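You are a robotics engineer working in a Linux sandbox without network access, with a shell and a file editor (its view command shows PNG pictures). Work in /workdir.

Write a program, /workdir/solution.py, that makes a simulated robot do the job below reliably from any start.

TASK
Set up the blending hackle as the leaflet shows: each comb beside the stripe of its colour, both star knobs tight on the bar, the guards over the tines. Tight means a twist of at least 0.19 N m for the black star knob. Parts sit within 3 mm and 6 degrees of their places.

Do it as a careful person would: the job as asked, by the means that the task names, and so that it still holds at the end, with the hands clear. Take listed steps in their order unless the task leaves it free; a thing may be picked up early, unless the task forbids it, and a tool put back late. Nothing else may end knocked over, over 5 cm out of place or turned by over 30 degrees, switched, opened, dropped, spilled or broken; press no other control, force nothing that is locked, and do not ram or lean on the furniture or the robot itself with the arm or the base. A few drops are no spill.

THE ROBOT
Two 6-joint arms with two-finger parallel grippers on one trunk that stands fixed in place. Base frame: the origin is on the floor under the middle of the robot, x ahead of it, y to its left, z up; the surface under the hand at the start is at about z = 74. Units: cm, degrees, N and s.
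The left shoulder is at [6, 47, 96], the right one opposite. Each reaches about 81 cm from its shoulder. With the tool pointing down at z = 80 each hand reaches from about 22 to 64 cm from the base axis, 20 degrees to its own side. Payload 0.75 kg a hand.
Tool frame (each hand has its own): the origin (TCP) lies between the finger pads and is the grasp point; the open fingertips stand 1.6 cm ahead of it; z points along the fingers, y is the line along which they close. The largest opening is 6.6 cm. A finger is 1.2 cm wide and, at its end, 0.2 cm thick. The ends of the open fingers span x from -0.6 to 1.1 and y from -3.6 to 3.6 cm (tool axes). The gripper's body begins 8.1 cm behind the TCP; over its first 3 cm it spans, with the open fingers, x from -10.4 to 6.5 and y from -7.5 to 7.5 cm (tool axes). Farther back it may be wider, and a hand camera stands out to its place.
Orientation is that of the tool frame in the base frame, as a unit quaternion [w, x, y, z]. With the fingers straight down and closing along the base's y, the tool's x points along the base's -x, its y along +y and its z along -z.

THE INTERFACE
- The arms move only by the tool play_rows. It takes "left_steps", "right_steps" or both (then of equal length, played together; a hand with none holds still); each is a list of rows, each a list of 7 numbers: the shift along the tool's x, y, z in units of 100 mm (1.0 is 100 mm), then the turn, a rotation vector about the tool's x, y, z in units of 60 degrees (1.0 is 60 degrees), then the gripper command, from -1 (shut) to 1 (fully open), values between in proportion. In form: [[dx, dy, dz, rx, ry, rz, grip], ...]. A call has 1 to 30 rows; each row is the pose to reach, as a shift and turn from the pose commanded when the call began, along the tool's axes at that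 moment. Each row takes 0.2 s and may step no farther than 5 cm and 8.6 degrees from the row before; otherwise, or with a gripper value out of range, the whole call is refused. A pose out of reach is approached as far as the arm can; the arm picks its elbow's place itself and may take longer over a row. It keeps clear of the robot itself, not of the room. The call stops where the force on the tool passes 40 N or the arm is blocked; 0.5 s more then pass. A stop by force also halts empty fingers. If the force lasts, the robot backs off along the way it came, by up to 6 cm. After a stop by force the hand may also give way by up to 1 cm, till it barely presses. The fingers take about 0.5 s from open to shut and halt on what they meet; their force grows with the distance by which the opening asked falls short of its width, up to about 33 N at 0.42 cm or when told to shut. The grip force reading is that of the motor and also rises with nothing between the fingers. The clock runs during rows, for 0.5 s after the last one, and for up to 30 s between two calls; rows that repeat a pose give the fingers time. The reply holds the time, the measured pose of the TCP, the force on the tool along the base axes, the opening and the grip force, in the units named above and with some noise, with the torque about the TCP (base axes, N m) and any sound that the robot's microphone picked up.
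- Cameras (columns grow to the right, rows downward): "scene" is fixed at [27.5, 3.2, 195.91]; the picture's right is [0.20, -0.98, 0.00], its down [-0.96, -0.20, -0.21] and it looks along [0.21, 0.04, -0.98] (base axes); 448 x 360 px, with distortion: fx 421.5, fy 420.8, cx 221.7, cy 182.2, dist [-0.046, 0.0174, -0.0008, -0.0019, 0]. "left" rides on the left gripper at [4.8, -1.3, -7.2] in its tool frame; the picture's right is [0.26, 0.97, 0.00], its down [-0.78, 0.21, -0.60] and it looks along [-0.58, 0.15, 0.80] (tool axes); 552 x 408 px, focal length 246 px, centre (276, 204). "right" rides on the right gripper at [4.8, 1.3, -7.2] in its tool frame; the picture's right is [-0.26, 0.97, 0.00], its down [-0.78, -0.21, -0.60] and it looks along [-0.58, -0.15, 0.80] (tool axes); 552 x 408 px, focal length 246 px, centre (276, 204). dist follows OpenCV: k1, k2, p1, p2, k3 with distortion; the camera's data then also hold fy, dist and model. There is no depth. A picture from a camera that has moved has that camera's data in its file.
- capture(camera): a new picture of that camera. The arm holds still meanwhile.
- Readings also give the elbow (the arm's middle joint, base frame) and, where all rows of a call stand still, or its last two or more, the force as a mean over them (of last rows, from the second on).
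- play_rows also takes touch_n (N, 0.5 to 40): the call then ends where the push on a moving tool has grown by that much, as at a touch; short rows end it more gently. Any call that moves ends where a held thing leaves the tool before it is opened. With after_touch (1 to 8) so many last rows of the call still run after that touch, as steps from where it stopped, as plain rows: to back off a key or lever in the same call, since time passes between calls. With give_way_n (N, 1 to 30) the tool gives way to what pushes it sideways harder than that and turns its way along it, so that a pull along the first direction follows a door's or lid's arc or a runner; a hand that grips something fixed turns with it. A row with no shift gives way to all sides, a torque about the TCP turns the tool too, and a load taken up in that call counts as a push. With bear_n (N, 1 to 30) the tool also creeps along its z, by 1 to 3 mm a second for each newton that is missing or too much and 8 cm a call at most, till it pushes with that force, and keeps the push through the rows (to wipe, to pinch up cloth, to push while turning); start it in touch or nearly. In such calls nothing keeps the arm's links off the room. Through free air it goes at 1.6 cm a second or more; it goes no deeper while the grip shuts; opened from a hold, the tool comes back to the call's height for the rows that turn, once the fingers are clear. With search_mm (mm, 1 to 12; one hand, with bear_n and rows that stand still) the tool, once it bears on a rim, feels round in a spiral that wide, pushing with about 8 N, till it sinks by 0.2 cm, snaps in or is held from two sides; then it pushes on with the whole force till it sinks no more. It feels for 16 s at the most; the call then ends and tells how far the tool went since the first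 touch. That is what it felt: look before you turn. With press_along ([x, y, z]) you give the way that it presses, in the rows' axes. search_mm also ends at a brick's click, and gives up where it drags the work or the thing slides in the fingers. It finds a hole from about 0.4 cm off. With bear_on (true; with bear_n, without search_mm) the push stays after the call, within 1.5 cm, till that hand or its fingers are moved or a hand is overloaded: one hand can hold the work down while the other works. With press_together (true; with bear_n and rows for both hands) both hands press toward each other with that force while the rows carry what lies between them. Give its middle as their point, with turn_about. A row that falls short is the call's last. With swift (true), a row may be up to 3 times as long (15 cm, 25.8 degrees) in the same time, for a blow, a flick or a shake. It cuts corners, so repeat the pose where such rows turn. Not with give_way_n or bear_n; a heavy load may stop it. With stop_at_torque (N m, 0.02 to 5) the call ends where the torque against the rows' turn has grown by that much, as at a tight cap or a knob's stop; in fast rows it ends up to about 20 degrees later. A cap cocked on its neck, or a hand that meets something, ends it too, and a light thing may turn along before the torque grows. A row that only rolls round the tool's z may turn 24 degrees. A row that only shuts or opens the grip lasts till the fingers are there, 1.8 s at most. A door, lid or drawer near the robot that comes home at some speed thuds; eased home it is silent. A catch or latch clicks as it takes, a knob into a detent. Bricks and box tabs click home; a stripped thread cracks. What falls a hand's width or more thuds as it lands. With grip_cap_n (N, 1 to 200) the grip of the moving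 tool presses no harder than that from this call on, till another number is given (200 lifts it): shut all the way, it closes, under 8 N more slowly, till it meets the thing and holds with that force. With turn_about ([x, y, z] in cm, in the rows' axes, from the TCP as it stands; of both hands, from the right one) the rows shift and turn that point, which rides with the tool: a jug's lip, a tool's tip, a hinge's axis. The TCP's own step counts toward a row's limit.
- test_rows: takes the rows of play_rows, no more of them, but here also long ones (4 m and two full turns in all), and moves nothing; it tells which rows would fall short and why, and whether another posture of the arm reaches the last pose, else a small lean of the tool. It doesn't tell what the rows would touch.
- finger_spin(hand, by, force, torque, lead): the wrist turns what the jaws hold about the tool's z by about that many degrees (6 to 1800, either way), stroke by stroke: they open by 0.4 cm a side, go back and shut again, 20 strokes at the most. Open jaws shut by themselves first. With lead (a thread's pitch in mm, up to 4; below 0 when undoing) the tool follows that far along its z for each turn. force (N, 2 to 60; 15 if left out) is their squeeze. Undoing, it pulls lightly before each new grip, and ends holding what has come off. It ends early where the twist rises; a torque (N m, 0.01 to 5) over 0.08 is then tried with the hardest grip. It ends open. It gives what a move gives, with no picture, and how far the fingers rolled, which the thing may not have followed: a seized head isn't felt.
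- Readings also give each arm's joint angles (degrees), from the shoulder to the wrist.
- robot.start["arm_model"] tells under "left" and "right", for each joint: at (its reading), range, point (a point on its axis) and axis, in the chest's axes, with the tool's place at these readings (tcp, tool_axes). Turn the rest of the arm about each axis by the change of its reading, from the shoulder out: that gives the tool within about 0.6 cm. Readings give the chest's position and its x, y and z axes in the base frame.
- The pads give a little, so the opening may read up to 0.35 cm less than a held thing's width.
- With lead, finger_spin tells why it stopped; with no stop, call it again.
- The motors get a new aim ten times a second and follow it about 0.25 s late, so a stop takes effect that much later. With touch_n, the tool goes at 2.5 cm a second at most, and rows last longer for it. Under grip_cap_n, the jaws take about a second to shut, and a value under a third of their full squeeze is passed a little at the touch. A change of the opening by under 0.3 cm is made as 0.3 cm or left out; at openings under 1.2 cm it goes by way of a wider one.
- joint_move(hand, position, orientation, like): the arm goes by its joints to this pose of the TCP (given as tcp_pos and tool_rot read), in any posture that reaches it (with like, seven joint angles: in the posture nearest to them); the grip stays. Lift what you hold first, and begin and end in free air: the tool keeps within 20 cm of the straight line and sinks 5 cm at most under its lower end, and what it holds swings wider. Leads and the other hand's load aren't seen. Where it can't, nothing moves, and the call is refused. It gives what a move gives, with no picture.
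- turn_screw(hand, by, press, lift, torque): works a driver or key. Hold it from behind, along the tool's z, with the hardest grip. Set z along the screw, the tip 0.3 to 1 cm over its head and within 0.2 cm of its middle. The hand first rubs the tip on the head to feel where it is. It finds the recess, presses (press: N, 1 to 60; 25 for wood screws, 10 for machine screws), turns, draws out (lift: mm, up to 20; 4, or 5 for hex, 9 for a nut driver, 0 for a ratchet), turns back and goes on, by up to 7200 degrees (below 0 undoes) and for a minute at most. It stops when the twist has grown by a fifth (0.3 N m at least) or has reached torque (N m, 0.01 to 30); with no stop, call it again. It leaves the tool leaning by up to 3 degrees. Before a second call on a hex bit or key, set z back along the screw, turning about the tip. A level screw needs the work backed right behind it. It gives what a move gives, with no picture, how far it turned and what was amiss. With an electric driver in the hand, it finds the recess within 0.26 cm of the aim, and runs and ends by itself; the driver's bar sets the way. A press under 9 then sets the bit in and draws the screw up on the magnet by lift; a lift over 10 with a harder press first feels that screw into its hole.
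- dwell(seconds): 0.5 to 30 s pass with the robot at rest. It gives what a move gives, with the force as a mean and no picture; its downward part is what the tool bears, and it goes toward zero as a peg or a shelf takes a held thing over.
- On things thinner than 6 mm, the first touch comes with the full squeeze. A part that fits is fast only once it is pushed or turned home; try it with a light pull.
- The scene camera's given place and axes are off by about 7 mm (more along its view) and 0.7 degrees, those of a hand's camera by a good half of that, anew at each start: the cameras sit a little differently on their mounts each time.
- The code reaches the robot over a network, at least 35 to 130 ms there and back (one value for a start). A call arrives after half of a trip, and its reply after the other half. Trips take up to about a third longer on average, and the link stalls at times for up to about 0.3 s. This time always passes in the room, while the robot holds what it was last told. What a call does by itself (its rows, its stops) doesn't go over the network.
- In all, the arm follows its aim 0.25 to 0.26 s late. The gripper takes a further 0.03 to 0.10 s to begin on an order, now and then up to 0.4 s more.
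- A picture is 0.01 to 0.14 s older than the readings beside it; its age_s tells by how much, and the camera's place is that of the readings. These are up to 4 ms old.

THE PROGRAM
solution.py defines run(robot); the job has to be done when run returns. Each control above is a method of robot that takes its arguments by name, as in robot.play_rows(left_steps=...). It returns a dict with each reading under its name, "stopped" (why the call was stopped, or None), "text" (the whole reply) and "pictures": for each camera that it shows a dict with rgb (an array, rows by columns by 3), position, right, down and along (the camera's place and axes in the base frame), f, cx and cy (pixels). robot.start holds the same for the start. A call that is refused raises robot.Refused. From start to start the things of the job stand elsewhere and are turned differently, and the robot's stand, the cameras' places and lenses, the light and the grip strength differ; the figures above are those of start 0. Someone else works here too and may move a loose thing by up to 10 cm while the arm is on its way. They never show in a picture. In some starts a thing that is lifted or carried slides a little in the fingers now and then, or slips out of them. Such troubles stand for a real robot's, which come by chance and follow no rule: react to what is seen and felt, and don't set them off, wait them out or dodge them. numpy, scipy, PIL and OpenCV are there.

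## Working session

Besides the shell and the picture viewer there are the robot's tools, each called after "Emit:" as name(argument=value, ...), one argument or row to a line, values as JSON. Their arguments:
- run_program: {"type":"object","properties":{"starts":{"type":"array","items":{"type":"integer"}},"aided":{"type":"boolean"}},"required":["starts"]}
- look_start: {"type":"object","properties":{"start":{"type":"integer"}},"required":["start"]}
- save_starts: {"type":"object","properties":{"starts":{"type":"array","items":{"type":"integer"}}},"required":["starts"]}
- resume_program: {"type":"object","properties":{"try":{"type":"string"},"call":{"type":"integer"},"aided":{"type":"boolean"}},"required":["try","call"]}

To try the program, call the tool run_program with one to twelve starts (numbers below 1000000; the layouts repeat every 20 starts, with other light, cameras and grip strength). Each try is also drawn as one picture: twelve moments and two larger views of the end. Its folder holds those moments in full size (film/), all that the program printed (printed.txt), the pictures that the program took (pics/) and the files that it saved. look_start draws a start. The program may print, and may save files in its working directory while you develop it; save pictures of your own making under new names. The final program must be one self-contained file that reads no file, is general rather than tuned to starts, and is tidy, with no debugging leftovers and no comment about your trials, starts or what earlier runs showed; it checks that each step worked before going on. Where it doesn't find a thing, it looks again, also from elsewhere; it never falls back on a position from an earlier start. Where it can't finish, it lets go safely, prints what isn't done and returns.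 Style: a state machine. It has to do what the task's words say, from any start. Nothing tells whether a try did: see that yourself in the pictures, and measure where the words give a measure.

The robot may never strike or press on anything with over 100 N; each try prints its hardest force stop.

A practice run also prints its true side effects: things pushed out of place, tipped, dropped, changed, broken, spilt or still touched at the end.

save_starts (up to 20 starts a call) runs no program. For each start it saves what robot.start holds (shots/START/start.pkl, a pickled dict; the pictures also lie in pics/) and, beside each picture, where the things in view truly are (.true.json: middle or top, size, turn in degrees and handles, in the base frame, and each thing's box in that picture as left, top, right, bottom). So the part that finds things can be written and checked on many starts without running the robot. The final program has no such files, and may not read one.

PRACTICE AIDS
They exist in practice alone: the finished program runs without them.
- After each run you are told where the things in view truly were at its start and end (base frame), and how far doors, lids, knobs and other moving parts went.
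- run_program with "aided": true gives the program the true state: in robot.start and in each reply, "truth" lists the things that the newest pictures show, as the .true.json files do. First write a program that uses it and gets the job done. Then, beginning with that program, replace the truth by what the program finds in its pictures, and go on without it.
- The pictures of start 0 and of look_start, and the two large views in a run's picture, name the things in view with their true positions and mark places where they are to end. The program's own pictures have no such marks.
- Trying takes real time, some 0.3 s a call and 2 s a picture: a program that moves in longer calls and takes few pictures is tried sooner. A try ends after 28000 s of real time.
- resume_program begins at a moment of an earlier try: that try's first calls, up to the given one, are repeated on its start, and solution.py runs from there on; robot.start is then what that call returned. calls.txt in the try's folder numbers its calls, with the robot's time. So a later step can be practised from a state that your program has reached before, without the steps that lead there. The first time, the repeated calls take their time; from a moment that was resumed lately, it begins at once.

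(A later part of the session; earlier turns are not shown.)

```bash
cd /workdir; cat src/40_parts.py; cat src/50_room.py
```

```text
# ------------------------------------------------------------------ the parts

RED_CHANNEL, GREEN_CHANNEL = np.array([1.0, 0, 0]), np.array([0, 1.0, 0])
WARM = np.array([1.0, 0, -1.0])

# The block's frame: origin in the middle of its top, x along it, the blue stripe towards +y.
BLOCK_TOP, BLOCK_LENGTH, BLOCK_WIDTH = 77.6, 29.0, 9.6
POCKET_X, POCKET_Y, POCKET_DEPTH = (-6.75, -2.25, 2.25, 6.75), 1.7, 1.2
STUD_X, STUD_TOP, STRIPE_Y = 12.2, 2.1, 3.76
BLOCK_ROWS = [(0, 0, BLOCK_LENGTH, BLOCK_WIDTH, RED_CHANNEL, 1), (0, STRIPE_Y, 17.56, 0.88, RED_CHANNEL, -1),
              (0, -STRIPE_Y, 17.56, 0.88, GREEN_CHANNEL, -1),
              *[(x, POCKET_Y, 4.1, 1.91, RED_CHANNEL, -1) for x in POCKET_X],
              *[(x, -POCKET_Y, 4.1, 1.91, GREEN_CHANNEL, -1) for x in POCKET_X]]
STRIPES = {"blue": box(17.56, 0.88, -0.01, 0.01, y=STRIPE_Y), "red": box(17.56, 0.88, -0.01, 0.01, y=-STRIPE_Y)}
WOOD = box(BLOCK_LENGTH, BLOCK_WIDTH, -2.65, 0)
TRAY_TOP, TRAY_FLOOR, TRAY_SIZE, TRAY_RIM = 75.3, 74.6, np.array([33.9, 26.0]), 0.52


def block_model(eye):
    sides = outline_rows([WOOD], eye, WARM)
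    return np.vstack([sides[sides[:, 2] < -0.1], *(rectangle_rows(x, y, 0, length, width, colour, eye, sign)
                                                   for x, y, length, width, colour, sign in BLOCK_ROWS)])


def tray_model(eye):
    (length, width), rim = TRAY_SIZE, TRAY_RIM
    outer = outline_rows([box(length, width, TABLE - TRAY_TOP, 0)], eye, WARM)
    rows = [outer]
    for axis, side in itertools.product((0, 1), (1, -1)):
        inward, half = -side * np.eye(3)[axis], np.r_[TRAY_SIZE / 2 - rim, 0]
        middle, along = -inward * half, np.eye(3)[1 - axis] * half
        middle[2] = TRAY_FLOOR - TRAY_TOP if inward @ (eye - middle) > 0 else 0
        rows.append(edge_rows(middle - along, middle + along, inward, WARM, eye))
    return np.vstack(rows)


def search_block(views):
    plan = Plan((16, -36), (78, 32), 0.4)
    top = [(0, 0, BLOCK_LENGTH, BLOCK_WIDTH, 1.0), (0, STRIPE_Y, 18, 0.9, -1), (0, -STRIPE_Y, 18, 0.9, -1)]
    around = [(0, 0, BLOCK_LENGTH + 6, BLOCK_WIDTH + 6, 1.0), (0, 0, BLOCK_LENGTH, BLOCK_WIDTH, -1.0)]
    layers = [(plan.layer(views, "wood", BLOCK_TOP), top), (plan.layer(views, "table", BLOCK_TOP), around),
              (plan.layer(views, "blue", BLOCK_TOP), [(0, STRIPE_Y, 18, 0.9, 4)]),
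              (plan.layer(views, "red", BLOCK_TOP), [(0, -STRIPE_Y, 18, 0.9, 4)])]
    return [flat(x, y, BLOCK_TOP, yaw) for _, x, y, yaw in plan.search(layers, np.arange(-180, 180, 4), 3)]


def with_blue_left(view, block):
    """The block's pose, turned round if its bluer stripe lies on the wrong side."""
    warmth = []
    for y in (STRIPE_Y, -STRIPE_Y):
        points = apply(block, np.linspace((-8, y, 0), (8, y, 0), 33))
        colours = view.sample(view.rgb, view.project(points))[view.shows(points)] + 8
        warmth.append(np.log(colours[:, 0] / colours[:, 2]).mean() if len(colours) else 0.4)
    return block if warmth[0] < warmth[1] else block @ turn(z=180)


def search_tray(views, side):
    plan = Plan((15, side * 35 - 35), (85, side * 35 + 35), 0.4)
    length, width = TRAY_SIZE
    rim = [(0, 0, length + 0.6, width + 0.6, 2), (0, 0, length - 1.8, width - 1.8, -2)]
    inner = [(0, 0, length - 2, width - 2, 1), (0, 0, length - 7, width - 7, -1)]
    outer = [(0, 0, length + 6, width + 6, 1), (0, 0, length + 1, width + 1, -1)]
    layers = [(plan.layer(views, shade, TRAY_TOP), shape) for shade, shape in
              (("wood", rim), ("grey", inner), ("table", outer))]
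    score, x, y, yaw = plan.search(layers, np.arange(-24, 25, 2))[0]
    return score, flat(x, y, TRAY_TOP, yaw)


# A comb's frame: origin between the tines where the fingertips take it, x along the row of tines.
COMB_GRIP, COMB_HEIGHT = 6.7, 9.2
COMB_COLOURS = {"blue": np.array([0.5, -1.5, 1.0]), "red": np.array([0.8, -1.6, 0.8])}
TIPPED = [shift(z=0.45 - COMB_GRIP) @ turn(y=angle) @ shift(z=COMB_GRIP) for angle in (13, -13)]  # one end on a rim
COMB_CORE = [box(3.76, 1.56, 0.12 - COMB_GRIP, 1.1 - COMB_GRIP), box(3.76, 0.66, 1.09 - COMB_GRIP, 3.1 - COMB_GRIP)]
COMB_SUNK = [box(3.8, 1.6, 1.1 - COMB_GRIP, 1.15 - COMB_GRIP), box(3.82, 0.62, 1.14 - COMB_GRIP, 3.2 - COMB_GRIP)]
COMB_BODIES = [box(4.05, 0.95, 1.2 - COMB_GRIP, 3.25 - COMB_GRIP), box(4.05, 1.85, -COMB_GRIP, 1.25 - COMB_GRIP),
               box(3.7, 0.32, 3.25 - COMB_GRIP, COMB_HEIGHT - COMB_GRIP)]


def comb_model(colour, core=COMB_CORE):
    def model(eye):
        rows = outline_rows(core, eye, COMB_COLOURS[colour], rounding=0.12, spacing=0.007)
        enter, leave = COMB_BODIES[2].pierce(eye, rows[:, :3])
        return rows[enter > leave]
    return model


def comb_search(colour):
    def search(views, low, high):
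        plan = Plan(low, high, 0.2)
        layer = plan.layer(views, colour, TRAY_FLOOR + 0.3, TRAY_FLOOR + 1.4, TRAY_FLOOR + 2.5, unseen=-1)
        shape = [(0, 0, 4, 0.9, 1.0), (0, 0, 4.8, 2.2, -0.15)]
        return [flat(x, y, TRAY_FLOOR + COMB_GRIP, yaw)
                for score, x, y, yaw in plan.search([(layer, shape)], np.arange(0, 180, 10), 6, (3, 2)) if score > -0.3]
    return search


# The frames of the bar, a guard and a knob: origin in the middle of the top, x along the part or through a lobe.
BAR_LENGTH, BAR_WIDTH, BAR_HEIGHT = 27.2, 2.3, 1.2
GUARD_LENGTH, GUARD_WIDTH, GUARD_HEIGHT = 19.2, 1.6, 2.6
GUARD_ROOF, GUARD_WEIGHT = 0.7, 1.7  # how far under its top the slot ends, and its weight acts
KNOB_RADIUS, KNOB_HEIGHT = 1.343, 1.8
BAR_BODIES, BAR_CORE = [box(BAR_LENGTH, BAR_WIDTH, -BAR_HEIGHT, 0)], [box(27.14, 2.24, -1.15, 0)]
GUARD_BODIES = [box(GUARD_LENGTH, GUARD_WIDTH, -GUARD_HEIGHT, 0)]
KNOB_BODIES = [Convex(np.vstack([ring(KNOB_RADIUS, z, 6, phase) for z in (-1.09, -0.08) for phase in (6.2, -6.2)]
                                + [ring(1.23, 0, 12, 15)])), prism(0.68, -KNOB_HEIGHT, -1.08, 12)]


def bar_model(eye):
    holes = [circle_rows(x, 0.39, GREY, eye, False) for x in (STUD_X, -STUD_X)]
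    return np.vstack([outline_rows(BAR_CORE, eye, GREY, False), crease_rows(BAR_CORE, eye, GREY), *holes])


def guard_model(eye):
    return np.vstack([outline_rows(GUARD_BODIES, eye, GREY, False), crease_rows(GUARD_BODIES, eye, GREY)])


def hanging_guard_model(eye):
    """The lower edges are easily mistaken for others, and are left out. The ends, which show the roll, count twice."""
    rows = guard_model(eye)
    ends = np.abs(rows[:, 0]) > GUARD_LENGTH / 2 - 0.01
    return np.vstack([rows[ends], rows[ends | (rows[:, 2] > -0.01)]])


def knob_model(eye):
    rows = [outline_rows(KNOB_BODIES, eye, -GREY, spacing=0.007)]
    if unit(eye)[2] > 0.2:
        rows.append(circle_rows(0, 0.338, -GREY, eye))
    return np.vstack(rows)


def disc(radius):
    return cv2.getStructuringElement(cv2.MORPH_ELLIPSE, (2 * int(radius) + 1,) * 2)


def search_bar(views, low, high):
    plan = Plan(low, high, 0.3)
    light, wood, table = (plan.layer(views, shade, TABLE + 2) for shade in ("light", "wood", "table"))
    ridge = np.sqrt(cv2.morphologyEx(light, cv2.MORPH_TOPHAT, disc(2.4 / plan.cell))) - np.maximum(wood, table) / 2
    strip = [(0, 0, BAR_LENGTH, BAR_WIDTH, 1.3), (0, 0, BAR_LENGTH + 4, BAR_WIDTH + 1.5, -0.3)]
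    return [flat(x, y, TABLE + 2, yaw) for _, x, y, yaw in plan.search([(ridge, strip)], np.arange(0, 180, 3), 5)]


def search_guards(views, low, high):
    plan = Plan(low, high, 0.25)
    wood = plan.layer(views, "wood", TRAY_TOP + 0.6, TRAY_TOP + 1.5, unseen=-1)
    light = plan.layer(views, "light", TRAY_TOP + 2, unseen=-1)
    ridge = np.sqrt(cv2.morphologyEx(light, cv2.MORPH_TOPHAT, disc(2 / plan.cell))) + 0.3 * wood
    strip = [(0, 0, GUARD_LENGTH, GUARD_WIDTH, 2), (0, 0, GUARD_LENGTH + 3, GUARD_WIDTH + 1.8, -0.8)]
    return [flat(x, y, TRAY_TOP + GUARD_HEIGHT, yaw)
            for _, x, y, yaw in plan.search([(ridge, strip)], np.arange(0, 180, 3), 6, (9, 2))]


def search_knobs(views, low, high):
    """Spots from which it gets lighter in all directions."""
    plan, spots = Plan(low, high, 0.2), 0
    for view in views:
        light = np.log(cv2.GaussianBlur(plan.layer([view], "light", TRAY_FLOOR + 1.3), (0, 0), 1) + 1.4)
        light[plan.layer([view], "free", TRAY_FLOOR + 1.3) < 0.5] = np.nan
        rises = [np.subtract(*(ndimage.shift(light, radius * way, order=0, cval=np.nan) for radius in (1.9, 0.9)))
                 for way in ring(1 / plan.cell, 0, 12)[:, :2]]
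        near = 1 / (1 + (np.linalg.norm(plan.grid - view.eye[:2], axis=2) / 30) ** 4)
        spots = spots + near * np.maximum(np.clip(np.nan_to_num(rises) / 0.2, -1, 1).mean(0), 0) ** 3
    return [flat(x, y, TRAY_FLOOR + KNOB_HEIGHT, 0)
            for score, x, y, _ in plan.search([(spots, [(0, 0, 0.6, 0.6, 1)])], [0], 4) if score > 0.35]


def search_border(views, low, high, axis):
    """Where the table begins, going along a base axis."""
    plan = Plan(low, high, 0.25)
    table = np.sum([np.clip(plan.layer([view], "table", TABLE), -0.3, 1) for view in views], (0, 2 - axis))
    rise = np.convolve(table, np.repeat([1, -1], 8), "same")
    return low[axis] + plan.cell * (7.5 + rise[8:-8].argmax())


def level(pose):
    return flat(*pose[:3, 3], yaw_of(pose))


def toppled(pose):
    return tilt_of(pose) > 25


class Kind:
    """A sort of thing: its shape, how it is found and fitted in pictures, and how the fingers take it.

    variants are other first guesses for a fit; width is what the shut fingers read on it, depth how far
    under its origin their lowest corners go, and play how much it shifts in them as they shut."""

    symmetry = 180  # the turn about its upright that leaves it the same
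    turns = (0, 180)  # the turns about its upright from which the fingers take it
    spare = 1.4  # how much wider than it the fingers open to let go
    falls = ()  # the turns that take it from upright to the ways in which it lies once it has toppled

    def __init__(self, name, colour, bodies, model, search=None, variants=(), width=0.0, depth=0.0, play=()):
        self.name, self.colour, self.bodies, self.model, self.search = name, colour, bodies, model, search
        self.variants, self.width, self.depth, self.play = [np.eye(4), *variants], width, depth, play
        self.seated_model = model
        self.skin = np.vstack([np.linspace(a, b, int(np.linalg.norm(b - a) / 0.7) + 2)
                               for body in bodies for a, b, _, _ in body.edges])
        self.size, self.height = np.ptp(self.skin, axis=0), -self.skin[:, 2].min()
        self.middle = bodies[0].corners.mean(0)
        self.opening, self.release = width + 1.4, width + self.spare

    def fills(self, width):
        """Whether shut fingers that read this width may have it between them."""
        return max(self.width - 0.35, 0.05) < width < self.width + 0.35

    def bottom(self, pose):
        return apply(pose, self.skin)[:, 2].min()

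    def lying(self, pose, fall):
        """Its pose on the same spot of the same ground, turned from upright by the fall."""
        result = shift(*apply(pose, self.middle)) @ fall @ shift(*-self.middle)
        return shift(z=self.bottom(pose) - self.bottom(result)) @ result

    def grasps(self, lean, x=0.0, depth=None):
        """Tool poses in the thing's frame."""
        z = 0.55 * np.sin(np.radians(lean)) - (depth or self.depth)
        return [turn(z=angle) @ hand_pose((x, 0, z), 0, lean) for angle in self.turns]

    def righting_grasps(self, pose):
        """For a toppled thing: tool poses in its frame that close along the axis about which it fell."""
        upward, tilt = np.degrees(np.arctan2(pose[2, 1], pose[2, 0])), tilt_of(pose)
        return [shift(*self.middle) @ turn(z=upward) @ turn(y=tilt - lean) @ hand_pose((0, 0, -0.4), heading)
                for heading, most in ((0, LEANS[1]), (180, -LEANS[0])) for lean in np.linspace(0, min(most, tilt), 5)]

    def squared(self, hold):
        """A pose in the tool's frame after the flat pads have shut on the thing and set it straight."""
        tips = TIPS[:3, 3]
        pinched = apply(inverse(hold), tips) * [1, 0, 1] if self.symmetry == 180 else self.middle
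        up = unit(hold[:3, 2] * [1, 0, 1])
        along = unit(np.cross(hold[:3, 1] * (1 if self.symmetry < 180 else [0, 1, 0]), up))
        result = frame(np.c_[along, np.cross(up, along), up], apply(hold, pinched) * [1, 0, 1])
        return result @ shift(*-pinched)

    def tint(self, view, pose, screens=()):
        """From -1 to 1: how well the picture has this kind's colour where the pose puts it."""
        inside = view.cover([(pose, self.bodies[:1])]) & (view.shade("free") > 0) & ~view.cover(screens)
        return view.shade(self.colour)[inside].mean() if inside.any() else -0.5

    def fit(self, view, guess, reaches, screens=(), variants=None):
        """Fits a loose thing of this kind near the guess. Edges round another colour don't count."""
        sigma = [1.5, 1.5, 0.7, 3, 3, min(20, 120 / self.size[0])]
        guesses = [guess @ variant for variant in self.variants[:variants]]
        fit = best_fit([view], self.model, guesses, sigma, reaches, screens, 0.9)
        if self.tint(view, fit.pose, screens) < -0.7:
            fit.share = 0.0
        return fit

    def vantages(self, place, arm):
        """Poses from which the hand may look at it in this place, each with its merit."""
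        foot, heading = apply(place, self.middle), yaw_of(arm.pose @ DOWN)
        return [(flat(*foot, heading + swing) @ hand_pose((-back, side, 0), 0, 10), 1 - abs(swing) / 200)
                for swing, back, side in itertools.product((0, 40, -40, 80, -80), (3, 10), (-7, 0, 7))]

    def fit_seated(self, view, place, screens):
        return fit_pose([view], self.seated_model, place, [0.05, 0.05, 0.05, 0.3, 0.3, 0.5], (3, 2, 1.5), screens)


class KnobKind(Kind):
    symmetry, turns = 60, range(0, 360, 15)
    falls = [turn(z=bearing) @ turn(y=tilt) @ turn(z=bearing) for tilt in (47, 90) for bearing in range(0, 360, 30)]
    falls += [turn(y=180)]

    def fit_seated(self, view, place, screens):
        """It may be turned any way, and be anywhere on its thread."""
        guesses = [place @ shift(z=z) @ turn(z=angle) for z in (0, 0.4, -0.4) for angle in (0, 20, 40)]
        return best_fit([view], self.model, guesses, [0.1, 0.1, 0.2, 1, 1, 20], NEAR, screens, 0.75)


class GuardKind(Kind):
    """It hangs on the tips of the tines, and rolls till its weight is under them."""

    spare = 0.8

    def __init__(self):
        super().__init__("guard", "wood", GUARD_BODIES, guard_model, search_guards, LENGTHWISE, 1.5, 1.9,
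                         (0.3, 0.05, 0.3, 0.5, 3, 1.5))
        self.seated_model = hanging_guard_model

    @staticmethod
    def facing(pose, arm):
        """The same pose with its x pointing away from the arm's shoulder."""
        return pose @ turn(z=180 * (apply(inverse(pose), arm.shoulder)[0] > 0))

    @staticmethod
    def plumb(pose):
        """Where it would hang level on the tines that it hangs on in this pose."""
        return level(pose @ shift(z=-GUARD_WEIGHT)) @ shift(z=GUARD_WEIGHT)

    def vantages(self, place, arm):
        return [(self.facing(place, arm) @ hand_pose((-back, side, 0), 0, 12), 1 / (back - 10 + abs(side)))
                for back, side in itertools.product((11, 14), (0, 6.5, -6.5))]

    def fit_seated(self, view, place, screens):
        """Bare tines and the things under them have some of the same edges, so most have to be found."""
        guesses = [place @ shift(z=-GUARD_WEIGHT) @ turn(x=roll) @ shift(z=GUARD_WEIGHT) for roll in (0, 5, -5, 10, -10)]
        fit = best_fit([view], self.seated_model, guesses, [0.3, 0.3, 0.05, 5, 0.5, 1], WIDE[1:], screens, 1)
        fit.share *= fit.share > 0.7
        return fit

    def follow(self, view, pose, screens):
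        """Its pose as a view from right over it has it. Such a view shows where its top is, but not its roll."""
        guesses = [pose @ shift(y=y) for y in (0, 0.25, -0.25)]
        fit = best_fit([view], self.seated_model, guesses, [0.1, 0.4, 0.15, 0.05, 0.3, 1], WIDE[1:], screens, 1)
        if fit.share < 0.45:
            raise Trouble("the guard is not where it was")
        return fit.pose


class CombKind(Kind):
    def __init__(self, colour):
        super().__init__(colour + " comb", colour, COMB_BODIES, comb_model(colour), comb_search(colour),
                         [turn(z=25), turn(z=-25), *TIPPED], 0.17, 0.2, (0.12, 0.07, 0.12, 0.7, 1.5, 1))
        self.seated_model = comb_model(colour, COMB_SUNK)

    def fit_seated(self, view, place, screens):
        """An empty pocket has much the same edges, so the colour counts too."""
        fit = super().fit_seated(view, place, screens)
        fit.share *= self.tint(view, fit.pose, screens) > -0.4
        return fit


BLOCK = Kind("block", "wood", [box(BLOCK_LENGTH, BLOCK_WIDTH, TABLE - BLOCK_TOP, -0.02)], block_model)
TRAY = Kind("tray", "grey", [box(*TRAY_SIZE, TABLE - TRAY_TOP, 0)], tray_model)
BLUE_COMB, RED_COMB = CombKind("blue"), CombKind("red")
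LENGTHWISE = [shift(x) for x in (0.8, -0.8, 2.2, -2.2)]
BAR = Kind("bar", "grey", BAR_BODIES, bar_model, search_bar, LENGTHWISE, 2.26, 1.25, (0.3, 0.5, 0.5, 2, 3, 3))
GUARD = GuardKind()
KNOB = KnobKind("knob", "black", KNOB_BODIES, knob_model, search_knobs,
                [turn(z=20), turn(z=40), *(turn(z=72 * k) @ shift(x=0.8) for k in range(5))], 2.5, 1.6,
                (0.3, 0.3, 0.15, 3, 3, 15))

# Where the parts belong, in the block's frame and in the leaflet's order.
TINE_TOP = COMB_HEIGHT - POCKET_DEPTH
SEATS = {BLUE_COMB: [shift(x, POCKET_Y, COMB_GRIP - POCKET_DEPTH) for x in POCKET_X],
         RED_COMB: [shift(x, -POCKET_Y, COMB_GRIP - POCKET_DEPTH) for x in POCKET_X],
         BAR: [shift(z=BAR_HEIGHT)],
         KNOB: [shift(x, 0, BAR_HEIGHT + KNOB_HEIGHT) for x in (STUD_X, -STUD_X)],
         GUARD: [shift(0, y, TINE_TOP + GUARD_ROOF) for y in (POCKET_Y, -POCKET_Y)]}


class Part:
    """A part with its pose: in the base frame while it is loose, in the block's frame once it is fitted."""

    def __init__(self, kind, pose):
        self.kind, self.pose = kind, pose
        self.tries = 0  # how often a guard was adjusted
        self.leads = {1: -0.04, -1: -0.04}  # how far past its place it is best pushed, to either side

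    def on_block(self):
        """Whether a loose part rests as high as it only can on the block."""
        return self.kind.bottom(self.pose) > BLOCK_TOP - POCKET_DEPTH - 0.3


# ------------------------------------------------------------------ what is where

WORK_DEPTH = 35.0  # things are put no farther than this behind the table's edge
STAND = np.linspace((20, -70, 83.5), (20, 70, 83.5), 141)  # the front edge of the robot's own stand, with a margin
GROUND = Plan((10, -80), (90, 70), 0.25)
LOOKOUTS = [((29, 35, 106), 0, 10), ((42, 52, 104), -90, 0), ((42, 35, 104), -90, 0), ((38, 17, 104), -90, 5)]


def lookout(arm, number, survey=0):
    """Where a hand looks from; each further survey does so from somewhere else."""
    point, heading, lean = LOOKOUTS[number]
    swing = np.sin(2.0 * survey)
    point = np.add(point, [4 * swing, 3 * np.sin(3.7 * survey), -3 * abs(swing)])
    return hand_pose(point * [1, arm.side, 1], (heading + 12 * swing) * arm.side, lean)


class Room:
    """The table and the things on it, as the hand cameras have shown them."""

    def __init__(self, robot):
        self.arms = self.left, self.right = Arm(robot, "left"), Arm(robot, "right")
        self.calibration = Calibration(self.arms)
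        self.edge = self.wall = None  # the table's front edge, and its right end
        self.block = self.bare = None
        self.surveys = 0
        self.trays, self.loose, self.fitted = {}, [], []

    @property
    def front(self):
        """Where the table begins to be of use: at its edge, or clear of the robot's stand."""
        return max(self.edge, STAND[0, 0] + 3.5)

    def things(self, but=()):
        """Pose and kind of all that rests on the table, leaving out the given parts and kinds."""
        found = [(pose, TRAY, None) for pose in self.trays.values()] + [(p.pose, p.kind, p) for p in self.loose]
        if self.block is not None:
            found += [(self.block, BLOCK, None)] + [(self.block @ p.pose, p.kind, p) for p in self.fitted]
        return [(pose, kind) for pose, kind, part in found if kind not in but and (part is None or part not in but)]

    def screens(self, but=()):
        held = [(arm.pose @ arm.hold, arm.part.kind) for arm in self.arms if arm.part and arm.part not in but]
        return [(pose, kind.bodies) for pose, kind in self.things([TRAY, *but]) + held]

    def obstacles(self, but=()):
        return np.vstack([STAND, *(apply(pose, kind.skin) for pose, kind in self.things(but))])

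    def open_ground(self, but=(), bare=False):
        """A function that tells how far level points, given as complex numbers, lie from the things.

        With bare, all that was not seen to be the table's bare top counts as a thing too."""
        free = self.bare.copy() if bare else np.ones_like(self.bare)
        for pose, kind in self.things(but):
            GROUND.paint(free, apply(pose, kind.skin), 0)
        gaps = GROUND.cell * np.subtract(*(cv2.distanceTransform(mask, cv2.DIST_L2, 5) for mask in (free, 1 - free)))
        return lambda points: gaps[GROUND.cells(points.real, points.imag)]

    def free_spots(self, kind, wish):
        """Costs and poses in which a part can stand free on the table; the roomiest and nearest to the wish first."""
        steps, half = np.arange(-30.0, 31.0), (kind.size[0] - kind.size[1]) / 2
        offsets, gap, spots = np.add.outer(steps, 1j * steps).ravel(), self.open_ground(bare=True), {}
        centres = complex(*wish[:2, 3]) + offsets
        for yaw in yaw_of(wish) + np.array([0, 8, -8, 16, -16]):
            spine = np.linspace(-half, half, 2 + int(2 * half)) * np.exp(1j * np.radians(yaw))
            room = gap(centres[:, None] + spine).min(1) - kind.size[1] / 2
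            costs = np.abs(offsets) + 0.15 * abs(yaw - yaw_of(wish)) + 6 * np.maximum(2.0 - room, 0)
            for k in np.flatnonzero((room >= 0.4) & (centres.real > STAND[0, 0] + 8)):
                cell = np.round(offsets[k] / 2.5)
                spots[cell] = min(spots.get(cell, (np.inf,)), (costs[k], centres[k].real, centres[k].imag, yaw))
        return [(cost, flat(x, y, TABLE + kind.height, yaw)) for cost, x, y, yaw in sorted(spots.values())]

    def see_block(self, view):
        """Finds the block in the view. Gives its pose as this view has it, or None."""
        screens, fit = self.screens([BLOCK]), None
        if self.block is not None:
            fit = fit_pose([view], block_model, self.block, [1, 1, 0.5, 2, 2, 3], NEAR, screens)
            if fit.share < 0.75:
                fit = fit_pose([view], block_model, self.block, [2, 2, 1, 3, 3, 5], (16, *WIDE), screens)
        searched = fit is None or fit.share < 0.7
        if searched:
            fit = best_fit([view], block_model, search_block([view]), [3, 3, 1.5, 4, 4, 8], WIDE)
            fit = fit_pose([view], block_model, with_blue_left(view, fit.pose), [1, 1, 1, 3, 3, 3], NEAR, screens)
        if fit.share < 0.7 or fit.count < (40 if searched else 12):
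            return None
        if "block" not in self.calibration.marks:
            self.calibration.add("block", flat(*fit.pose[:2, 3], BLOCK_TOP, yaw_of(fit.pose)))
        self.calibration.loosen("block", 0.03, 0.07)
        seen = self.calibration.update("block", view, fit)
        self.block = self.calibration.place("block")
        return fit_pose([view], block_model, seen, [0.5, 0.5, 0.2, 0.2, 0.2, 1], (2, 1.5),
                        self.screens([BLOCK]), self.block).pose

    def see_tray(self, view, side):
        name, sigma, fit = f"tray {side}", [3, 3, 1.5, 3, 3, 5], None
        if side in self.trays:
            fit = fit_pose([view], tray_model, self.trays[side], sigma, WIDE)
        if fit is None or fit.share < 0.6:
            fit = fit_pose([view], tray_model, search_tray([view], side)[1], sigma, WIDE)
        if fit.share > 0.6 and fit.count > 40:
            if side not in self.trays:
                self.calibration.add(name, flat(*fit.pose[:2, 3], TRAY_TOP, yaw_of(fit.pose)))
            self.calibration.update(name, view, fit)
            self.trays[side] = self.calibration.place(name)

    def look_round(self):
        """Looks over the whole table from both sides, finds the block and the trays anew and gives the views."""
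        views = []
        for number in range(len(LOOKOUTS)):
            last = number == len(LOOKOUTS) - 1
            for arms in ([[arm] for arm in self.arms] if last else [self.arms]):
                drive({arm: arm.route([lookout(arm, number, self.surveys)], straight=False) for arm in arms})
                for arm in arms:
                    views.append(arm.view())
                    if number == 0 and self.edge is None:
                        arm.balance(views[-1])
                    if not last:
                        self.see_tray(views[-1], arm.side)
                    if number > 0:
                        self.see_block(views[-1])
                    if last:
                        arm.go(lookout(arm, number - 1), straight=False)
        self.surveys += 1
        if self.block is None:
            raise Trouble("the block is not to be seen")
        self.trays = {side: self.calibration.place(f"tray {side}") for side in self.trays}
        for view in views:
            view.move_to(view.arm.pose_at(view.angles) @ view.arm.mount)
        self.edge = self.edge or search_border(views, (12, -45), (48, 45), 0)
        self.wall = self.wall or search_border(views, (self.edge + 2, -82), (self.edge + 36, -54), 1)
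        return views

    def take_stock(self, views):
        """Finds the bare ground and the loose parts in the views."""
        known, self.loose = self.loose, []
        for view in views:
            view.hide(self.screens())
        self.bare = (GROUND.layer(views, "table", TABLE, unseen=-1) > -0.3).astype(np.uint8)
        GROUND.paint(self.bare, apply(self.block, box(BLOCK_LENGTH + 4, BLOCK_WIDTH + 4, 0, 1).corners), 1)
        self.bare = cv2.morphologyEx(self.bare, cv2.MORPH_CLOSE, disc(1 / GROUND.cell))
        self.bare[GROUND.grid[..., 0] < self.edge + 0.5] = 0
        for kind in (BLUE_COMB, RED_COMB, BAR, GUARD, KNOB):
            parts = self.spot(kind, views, [part.pose for part in known if part.kind is kind])
            self.loose += parts
            for view in views:
                view.hide([(part.pose, kind.bodies) for part in parts])

    def spot(self, kind, views, hints=()):
        """The loose parts of a kind that these views show. They are also looked for where the hints put them."""
        fits, wanted = [], len(self.empty_seats(kind))
        for guess in [*hints, *kind.search(views, (self.edge + 0.5, -66), (self.edge + 46, 58))] if wanted else ():
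            points = apply(guess, kind.model(np.array([0.0, 10.0, 30.0]))[:, :3])
            ranked = sorted(views, key=lambda v: -v.shows(points).mean() / np.linalg.norm(v.eye - guess[:3, 3]))
            fits.append(max((kind.fit(view, guess, NEAR) for view in ranked[:3]), key=Fit.worth))
        parts = []
        for fit in sorted(fits, key=Fit.worth, reverse=True):
            middle = apply(fit.pose, [kind.skin.mean(0)])
            if fit.share > 0.55 and fit.count > 12 and not any(
                    body.distance(apply(inverse(part.pose), middle))[0] < 0.8 for part in parts for body in kind.bodies):
                parts.append(Part(kind, fit.pose if kind.falls and toppled(fit.pose) else level(fit.pose)))
        return parts[:wanted]

    def sitter(self, kind, seat):
        return next((part for part in self.fitted if part.kind is kind and apart(seat, part.pose) < 1), None)

    def empty_seats(self, kind):
        return [seat for seat in SEATS[kind] if not self.sitter(kind, seat)]
```

```bash
cd /workdir; cat src/20_vision.py; grep -E "^def |^class |^[A-Z_]+.* = |    def " src/10_geometry.py; sed -n 1,14p src/60_tow.py
```

```text
# ------------------------------------------------------------------ pictures and edge fitting

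GREY = np.array([0.3, 0.5, 0.2])
WIDE, NEAR = (12, 9, 6, 4, 3, 2, 1.5), (6, 4, 3, 2, 1.5)  # how far, in pixels, the rounds of a fit look for edges


class View:
    """A picture without distortion, its camera's pose and the bodies that may hide things in it."""

    def __init__(self, picture, pose, gains=1.0):
        self.f, self.centre = picture["f"], np.array([picture["cx"], picture["cy"]])
        rgb = np.ascontiguousarray(picture["rgb"])
        if picture.get("dist") is not None:
            lens, ideal = (np.array([[self.f, 0, self.centre[0]], [0, fy, self.centre[1]], [0, 0, 1]])
                           for fy in (picture.get("fy", self.f), self.f))
            rgb = cv2.undistort(rgb, lens, np.array(picture["dist"], float), None, ideal)
        self.rgb = np.minimum(rgb * gains, 255 * np.min(gains)).astype(np.float32)
        self.size = np.array(rgb.shape[1::-1])
        self.pose = pose
        self.screens = []
        self.shades = {}

    @property
    def eye(self):
        return self.pose[:3, 3]

    def move_to(self, pose):
        change = pose @ inverse(self.pose)
        self.pose, self.screens = pose, [(change @ place, bodies) for place, bodies in self.screens]

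    def hide(self, screens):
        self.screens, self.shades = self.screens + screens, {}

    def project(self, points):
        local = apply(inverse(self.pose), points)
        depth = local[..., 2:]
        return np.where(depth > 0.3, self.f * local[..., :2] / np.maximum(depth, 0.3) + self.centre, -1e4)

    def rays(self, pixels):
        pixels = (np.asarray(pixels, float) - self.centre) / self.f
        return np.concatenate([pixels, np.ones_like(pixels[..., :1])], -1) @ self.pose[:3, :3].T

    def on_level(self, pixels, z):
        rays = self.rays(pixels)
        return self.eye + rays * (z - self.eye[2]) / np.minimum(rays[..., 2:], -1e-3)

    def inside(self, pixels, border=3):
        return ((pixels >= border) & (pixels <= self.size - 1 - border)).all(-1)

    def sample(self, image, pixels):
        maps = pixels.astype(np.float32).reshape(len(pixels), -1, 2)
        values = cv2.remap(image, maps, None, cv2.INTER_LINEAR, borderMode=cv2.BORDER_REPLICATE)
        return values.reshape(pixels.shape[:-1] + image.shape[2:])

    def shows(self, points, screens=()):
        """Which points lie in the picture with no known body before them."""
        shown = self.inside(self.project(points))
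        for pose, bodies in [*self.screens, *screens]:
            back = inverse(pose)
            eye, local = apply(back, self.eye), apply(back, points)
            for body in bodies:
                enter, leave = body.pierce(eye, local)
                shown &= ~((enter < leave) & (enter < 0.995) & (leave > 0))
        return shown

    def veil(self, screens):
        """A screen that hides all that is seen against these bodies: they are shrunk towards the eye."""
        return np.eye(4), [Convex(self.eye + (apply(pose, body.corners + 0.12 * np.sign(body.corners - body.corners.mean(0)))
                                              - self.eye) / 10) for pose, bodies in screens for body in bodies]

    def cover(self, screens):
        """A mask of the pixels that these bodies cover."""
        mask = np.zeros(self.rgb.shape[:2], np.uint8)
        for pose, bodies in screens:
            for body in bodies:
                pixels = self.project(apply(pose, body.corners))
                pixels = pixels[pixels[:, 0] > -1e4]
                if len(pixels) > 2:
                    hull = cv2.convexHull((pixels * 4).round().astype(np.int32))
                    cv2.fillConvexPoly(mask, hull, 1, shift=2)
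        return mask > 0

    def shade(self, name):
        """A map from -1 to 1 of how well each pixel has the named colour."""
        if not self.shades:
            logs = np.log(cv2.GaussianBlur(self.rgb, (0, 0), 0.7) + 8)
            warm, green = logs[..., 0] - logs[..., 2], logs[..., 1] - (logs[..., 0] + logs[..., 2]) / 2
            light = np.exp(logs @ GREY.astype(np.float32))
            red = ramp(green, -0.13, -0.27) * ramp(warm, 0.25, 0.45)
            plain = ramp(np.abs(warm), 0.26, 0.14)
            table = plain * ramp(green, 0.035, 0.065)
            self.shades = {"red": red, "blue": ramp(warm, -0.15, -0.4), "wood": ramp(warm, 0.2, 0.38) * (1 - red),
                           "table": table, "grey": plain - table, "black": ramp(light, 135, 95) * plain,
                           "light": ramp(light, 40, 280), "free": ~self.cover(self.screens)}
        return 2 * self.shades[name].astype(np.float32) - 1


def ramp(values, none, full):
    return np.clip((values - none) / (full - none), 0, 1)


class Plan:
    """A level grid over the table on which pictures are laid out and shapes are looked for."""

    def __init__(self, low, high, cell):
        self.cell = cell
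        self.grid = np.stack(np.meshgrid(*(np.arange(a, b, cell) for a, b in zip(low, high)), indexing="ij"), -1)

    def cells(self, x, y):
        return tuple(np.clip((values - low) / self.cell + 0.5, 0, count - 1).astype(int)
                     for values, low, count in zip((x, y), self.grid[0, 0], self.grid.shape))

    def paint(self, layer, points, value):
        """Fills the points' hull, as seen from above."""
        rows, columns = self.cells(points[:, 0], points[:, 1])
        cv2.fillConvexPoly(layer, cv2.convexHull(np.c_[columns, rows].astype(np.int32)), value)

    def layer(self, views, shade, *levels, unseen=0.0):
        """How well the upright column over each cell has the shade, mainly by the nearest views that show it."""
        total, weights = 1e-9 * unseen, 1e-9
        for view in views:
            values = []
            for z in levels:
                points = np.dstack([self.grid, np.full(self.grid.shape[:2], z)])
                pixels = view.project(points)
                known = view.inside(pixels, 1) & (view.sample(view.shade("free"), pixels) > 0)
                values.append(np.where(known, view.sample(view.shade(shade), pixels), np.nan))
            weight = np.isfinite(values).mean(0) ** 2 * (30 / np.linalg.norm(points - view.eye, axis=2)) ** 5
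            total, weights = total + weight * np.nan_to_num(np.fmin.reduce(values)), weights + weight
        return (total / weights).astype(np.float32)

    def search(self, layers, yaws, count=1, gaps=(2.5, 2.5)):
        """The best places (score, x, y, yaw) of a shape: for each layer, rectangles (x, y, length, width, weight).

        They lie at least the gaps apart, along the shape or across it."""
        reach = max(np.hypot(abs(x) + length / 2, abs(y) + width / 2)
                    for _, shape in layers for x, y, length, width, _ in shape)
        steps = np.arange(-int(reach / self.cell) - 1, int(reach / self.cell) + 2) * self.cell
        spots = np.stack(np.meshgrid(steps, steps, indexing="ij"), -1)
        scores = []
        for yaw in yaws:
            u, v = np.moveaxis(spots @ turn(z=yaw)[:2, :2], -1, 0)
            kernels = [sum(weight * ramp(length / 2 - np.abs(u - x), -self.cell / 2, self.cell / 2)
                           * ramp(width / 2 - np.abs(v - y), -self.cell / 2, self.cell / 2)
                           for x, y, length, width, weight in shape) for _, shape in layers]
            scores.append(sum(cv2.filter2D(layer, -1, kernel, borderType=cv2.BORDER_CONSTANT)
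                              for (layer, _), kernel in zip(layers, kernels)) / np.abs(kernels).sum())
        best, which, found = np.max(scores, 0), np.argmax(scores, 0), []
        for _ in range(count):
            cell = np.unravel_index(best.argmax(), best.shape)
            found.append((best[cell], *self.grid[cell], yaws[which[cell]]))
            best[(np.abs((self.grid - self.grid[cell]) @ turn(z=found[-1][3])[:2, :2]) < gaps).all(2)] = -9
        return found


def edge_rows(a, b, outward, colour, eye, signed=True, spacing=0.013):
    """Samples along an edge, evenly spaced as the eye sees it: point, tangent, outward way, colour weights, sign flag.

    The weighted colour falls in the outward way, or, without a sign, just changes."""
    tangent = unit(np.subtract(b, a, dtype=float))
    margin = min(0.12, np.linalg.norm(np.subtract(b, a)) / 4)
    a, b = a + margin * tangent, b - margin * tangent
    near, far = np.linalg.norm(a - eye), np.linalg.norm(b - eye)
    count = int(np.clip(np.linalg.norm((a - eye) / near - (b - eye) / far) / spacing, 1, 60) + 0.5)
    even = (np.arange(count) + 0.5) / count
    along = even * near / (even * near + (1 - even) * far)
    return np.c_[a + along[:, None] * (b - a), np.tile(np.r_[tangent, outward, colour, signed], (count, 1))]


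def rectangle_rows(x, y, z, length, width, colour, eye, sign=1.0):
    corners = np.array([[1, 1, 0], [-1, 1, 0], [-1, -1, 0], [1, -1, 0]]) * [length / 2, width / 2, 0]
    return np.vstack([edge_rows(a + [x, y, z], b + [x, y, z], sign * unit(a + b), colour, eye)
                      for a, b in zip(corners, np.roll(corners, -1, 0))])


def circle_rows(x, radius, colour, eye, signed=True):
    """Samples round a level circle."""
    count = int(np.clip(600 * radius / np.linalg.norm(eye - [x, 0, 0]), 4, 24))
    outward = ring(1.0, 0.0, count)
    return np.c_[outward * radius + [x, 0, 0], np.cross([0, 0, 1], outward), outward,
                 np.tile(np.r_[colour, signed], (count, 1))]


def outline_rows(bodies, eye, colour, signed=True, rounding=0.0, spacing=0.013):
    """Samples along the silhouette of a union of convex bodies with rounded edges."""
    found = [np.zeros((0, 13))]
    for body in bodies:
        for a, b, first, second in body.edges:
            if (first @ (eye - a) > 0) == (second @ (eye - a) > 0):
                continue
            outward = unit(np.cross(b - a, a - eye))
            outward *= np.sign(outward @ (first + second))
            rows = edge_rows(a, b, outward, colour, eye, signed, spacing)
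            for other in bodies:
                if other is not body:
                    enter, leave = other.pierce(eye, rows[:, :3] + 0.03 * outward)
                    rows = rows[enter > leave]
            rows[:, :3] += rounding * outward
            found.append(rows)
    return np.vstack(found)


def crease_rows(bodies, eye, colour, signed=False):
    """Samples along the visible edges between two visible faces; the upper face is the inner side."""
    found = [np.zeros((0, 13))]
    for body in bodies:
        for a, b, first, second in body.edges:
            if min(first @ unit(eye - a), second @ unit(eye - a)) < 0.12:
                continue
            outward = (second - first) * (1 if first[2] > second[2] else -1)
            rows = edge_rows(a, b, unit(outward), colour, eye, signed)
            for other in bodies:
                if other is not body:
                    enter, leave = other.pierce(eye, rows[:, :3] + 0.02 * (first + second))
                    rows = rows[(enter > leave) | (enter > 1)]
            found.append(rows)
    return np.vstack(found)


def match_edges(view, pose, rows, reach, contrast):
    """For each sample: its pixel, its normal in the picture, how far along that the edge lies, and if one does."""
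    points = apply(pose, rows[:, :3])
    pixels = view.project(points)
    tangent = unit(view.project(points + 0.01 * rows[:, 3:6] @ pose[:3, :3].T) - pixels)
    normal = tangent[:, ::-1] * [-1, 1]
    outward = view.project(points + 0.01 * rows[:, 6:9] @ pose[:3, :3].T) - pixels
    normal *= np.where((outward * normal).sum(1) < 0, -1, 1)[:, None]
    steps = np.arange(-reach - 1.0, reach + 1.01, 0.5)
    line = pixels[:, None] + steps[:, None] * normal[:, None]
    colours = sum(view.sample(view.rgb, line + side * tangent[:, None]) for side in (-1, 0, 1)) / 3
    fall = colours[:, :-2] - colours[:, 2:]
    slope = np.where(rows[:, 12:] > 0, (fall * rows[:, None, 9:12]).sum(2), 0.6 * np.linalg.norm(fall, axis=2))
    middle, steps = slope[:, 1:-1], steps[2:-2]
    peaks = (middle >= slope[:, :-2]) & (middle > slope[:, 2:]) & (middle > contrast)
    score = peaks * np.sqrt(np.abs(middle)) * np.exp(-0.5 * (steps / (0.7 * reach + 0.5)) ** 2)
    best, each = score.argmax(1), np.arange(len(rows))
    before, peak, after = (slope[each, best + k] for k in range(3))
    offset = steps[best] + 0.25 * (before - after) / np.minimum(before - 2 * peak + after, -1e-6)
    return pixels, normal, offset, peaks[each, best]


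class Fit:
    """A fitted pose, how many edge samples agree with it, how many were expected, and its covariance."""

    def __init__(self, pose, count, expected, covariance):
        self.pose, self.count, self.expected, self.covariance = pose, count, expected, covariance
        self.share = count / max(expected, 1)

    def worth(self):
        return self.count * self.share ** 2


def fit_pose(views, model, pose, sigma, reaches=NEAR, screens=(), prior=None, contrast=5.0):
    """Moves the pose till the model's edges lie on those of the views.

    model(eye) gives the edge samples; sigma tells how far the pose may stray from the prior, in its own axes."""
    prior = pose if prior is None else prior
    stiffness = 1 / np.asarray(sigma, float) ** 2
    for reach in reaches:
        slopes, offsets, expected = [np.zeros((0, 6))], [np.zeros(0)], 0
        for view in views:
            rows = model(apply(inverse(pose), view.eye))
            rows = rows[view.shows(apply(pose, rows[:, :3]), screens)]
            if len(rows) == 0:
                continue
            pixels, normal, offset, found = match_edges(view, pose, rows, reach, contrast)
            change = [view.project(apply(moved(pose, 1e-3 * step), rows[:, :3])) - pixels for step in np.eye(6)]
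            slopes.append(np.einsum("knd,nd->nk", 1e3 * np.array(change), normal)[found])
            offsets.append(offset[found])
            expected += len(rows)
        slopes, offsets = np.vstack(slopes), np.concatenate(offsets)
        step, strayed = np.zeros(6), difference(prior, pose)
        for scale in np.geomspace(reach, max(reach / 5, 0.35), 5):
            weight = 2 / (1 + ((offsets - slopes @ step) / scale) ** 2) ** 2 / max(scale, 1.0) ** 2
            information = slopes.T @ (slopes * weight[:, None]) + np.diag(stiffness)
            step = np.linalg.solve(information, slopes.T @ (weight * offsets) - stiffness * strayed)
        pose = moved(pose, step)
    count = int((np.abs(offsets - slopes @ step) < 0.8).sum())
    return Fit(pose, count, expected, np.linalg.inv(information))


def best_fit(views, model, guesses, sigma, reaches, screens=(), enough=0.85):
    """The best of the fits from several first guesses."""
    fits = []
    for guess in guesses:
        fits.append(fit_pose(views, model, guess, sigma, reaches, screens))
        if fits[-1].share > enough and fits[-1].count > 15:
            break
    return max(fits, key=Fit.worth)
def shift(x=0.0, y=0.0, z=0.0):
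def turn(x=0.0, y=0.0, z=0.0):
def frame(axes, origin):
def inverse(pose):
def apply(pose, points):
def moved(pose, step):
def difference(start, end):
def flat(x, y, z, yaw):
def yaw_of(pose):
def tilt_of(pose):
def wrap(angle, period=360.0):
def unit(vectors):
def apart(a, b):
def within(a, b, cm, degrees):
class Convex:
    def __init__(self, corners):
    def pierce(self, eye, points):
    def distance(self, points):
def box(length, width, bottom, top, x=0.0, y=0.0):
def ring(radius, z, count, phase=0.0, x=0.0, y=0.0):
def prism(radius, bottom, top, count, x=0.0, y=0.0):


# ------------------------------------------------------------------ planning the block's way

SAFE = 87.8  # a hand and what it holds clear everything above this height
LEAN, BAR_LEAN = 12.0, 22.0  # of the fingers; leaning away from the tines keeps them off these
STROKE = 38.0  # a knob is turned from this far before the block's axis to this far past it
BAR_GRIP, GUARD_GRIP = 10.6, 5.5  # how far from their middles these are held
RELAY = 10.8  # how far behind the block's middle the hands pass things to each other


class Tow:
    """Plans the pulls on the block's studs that bring it to where both arms can work on it.
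```

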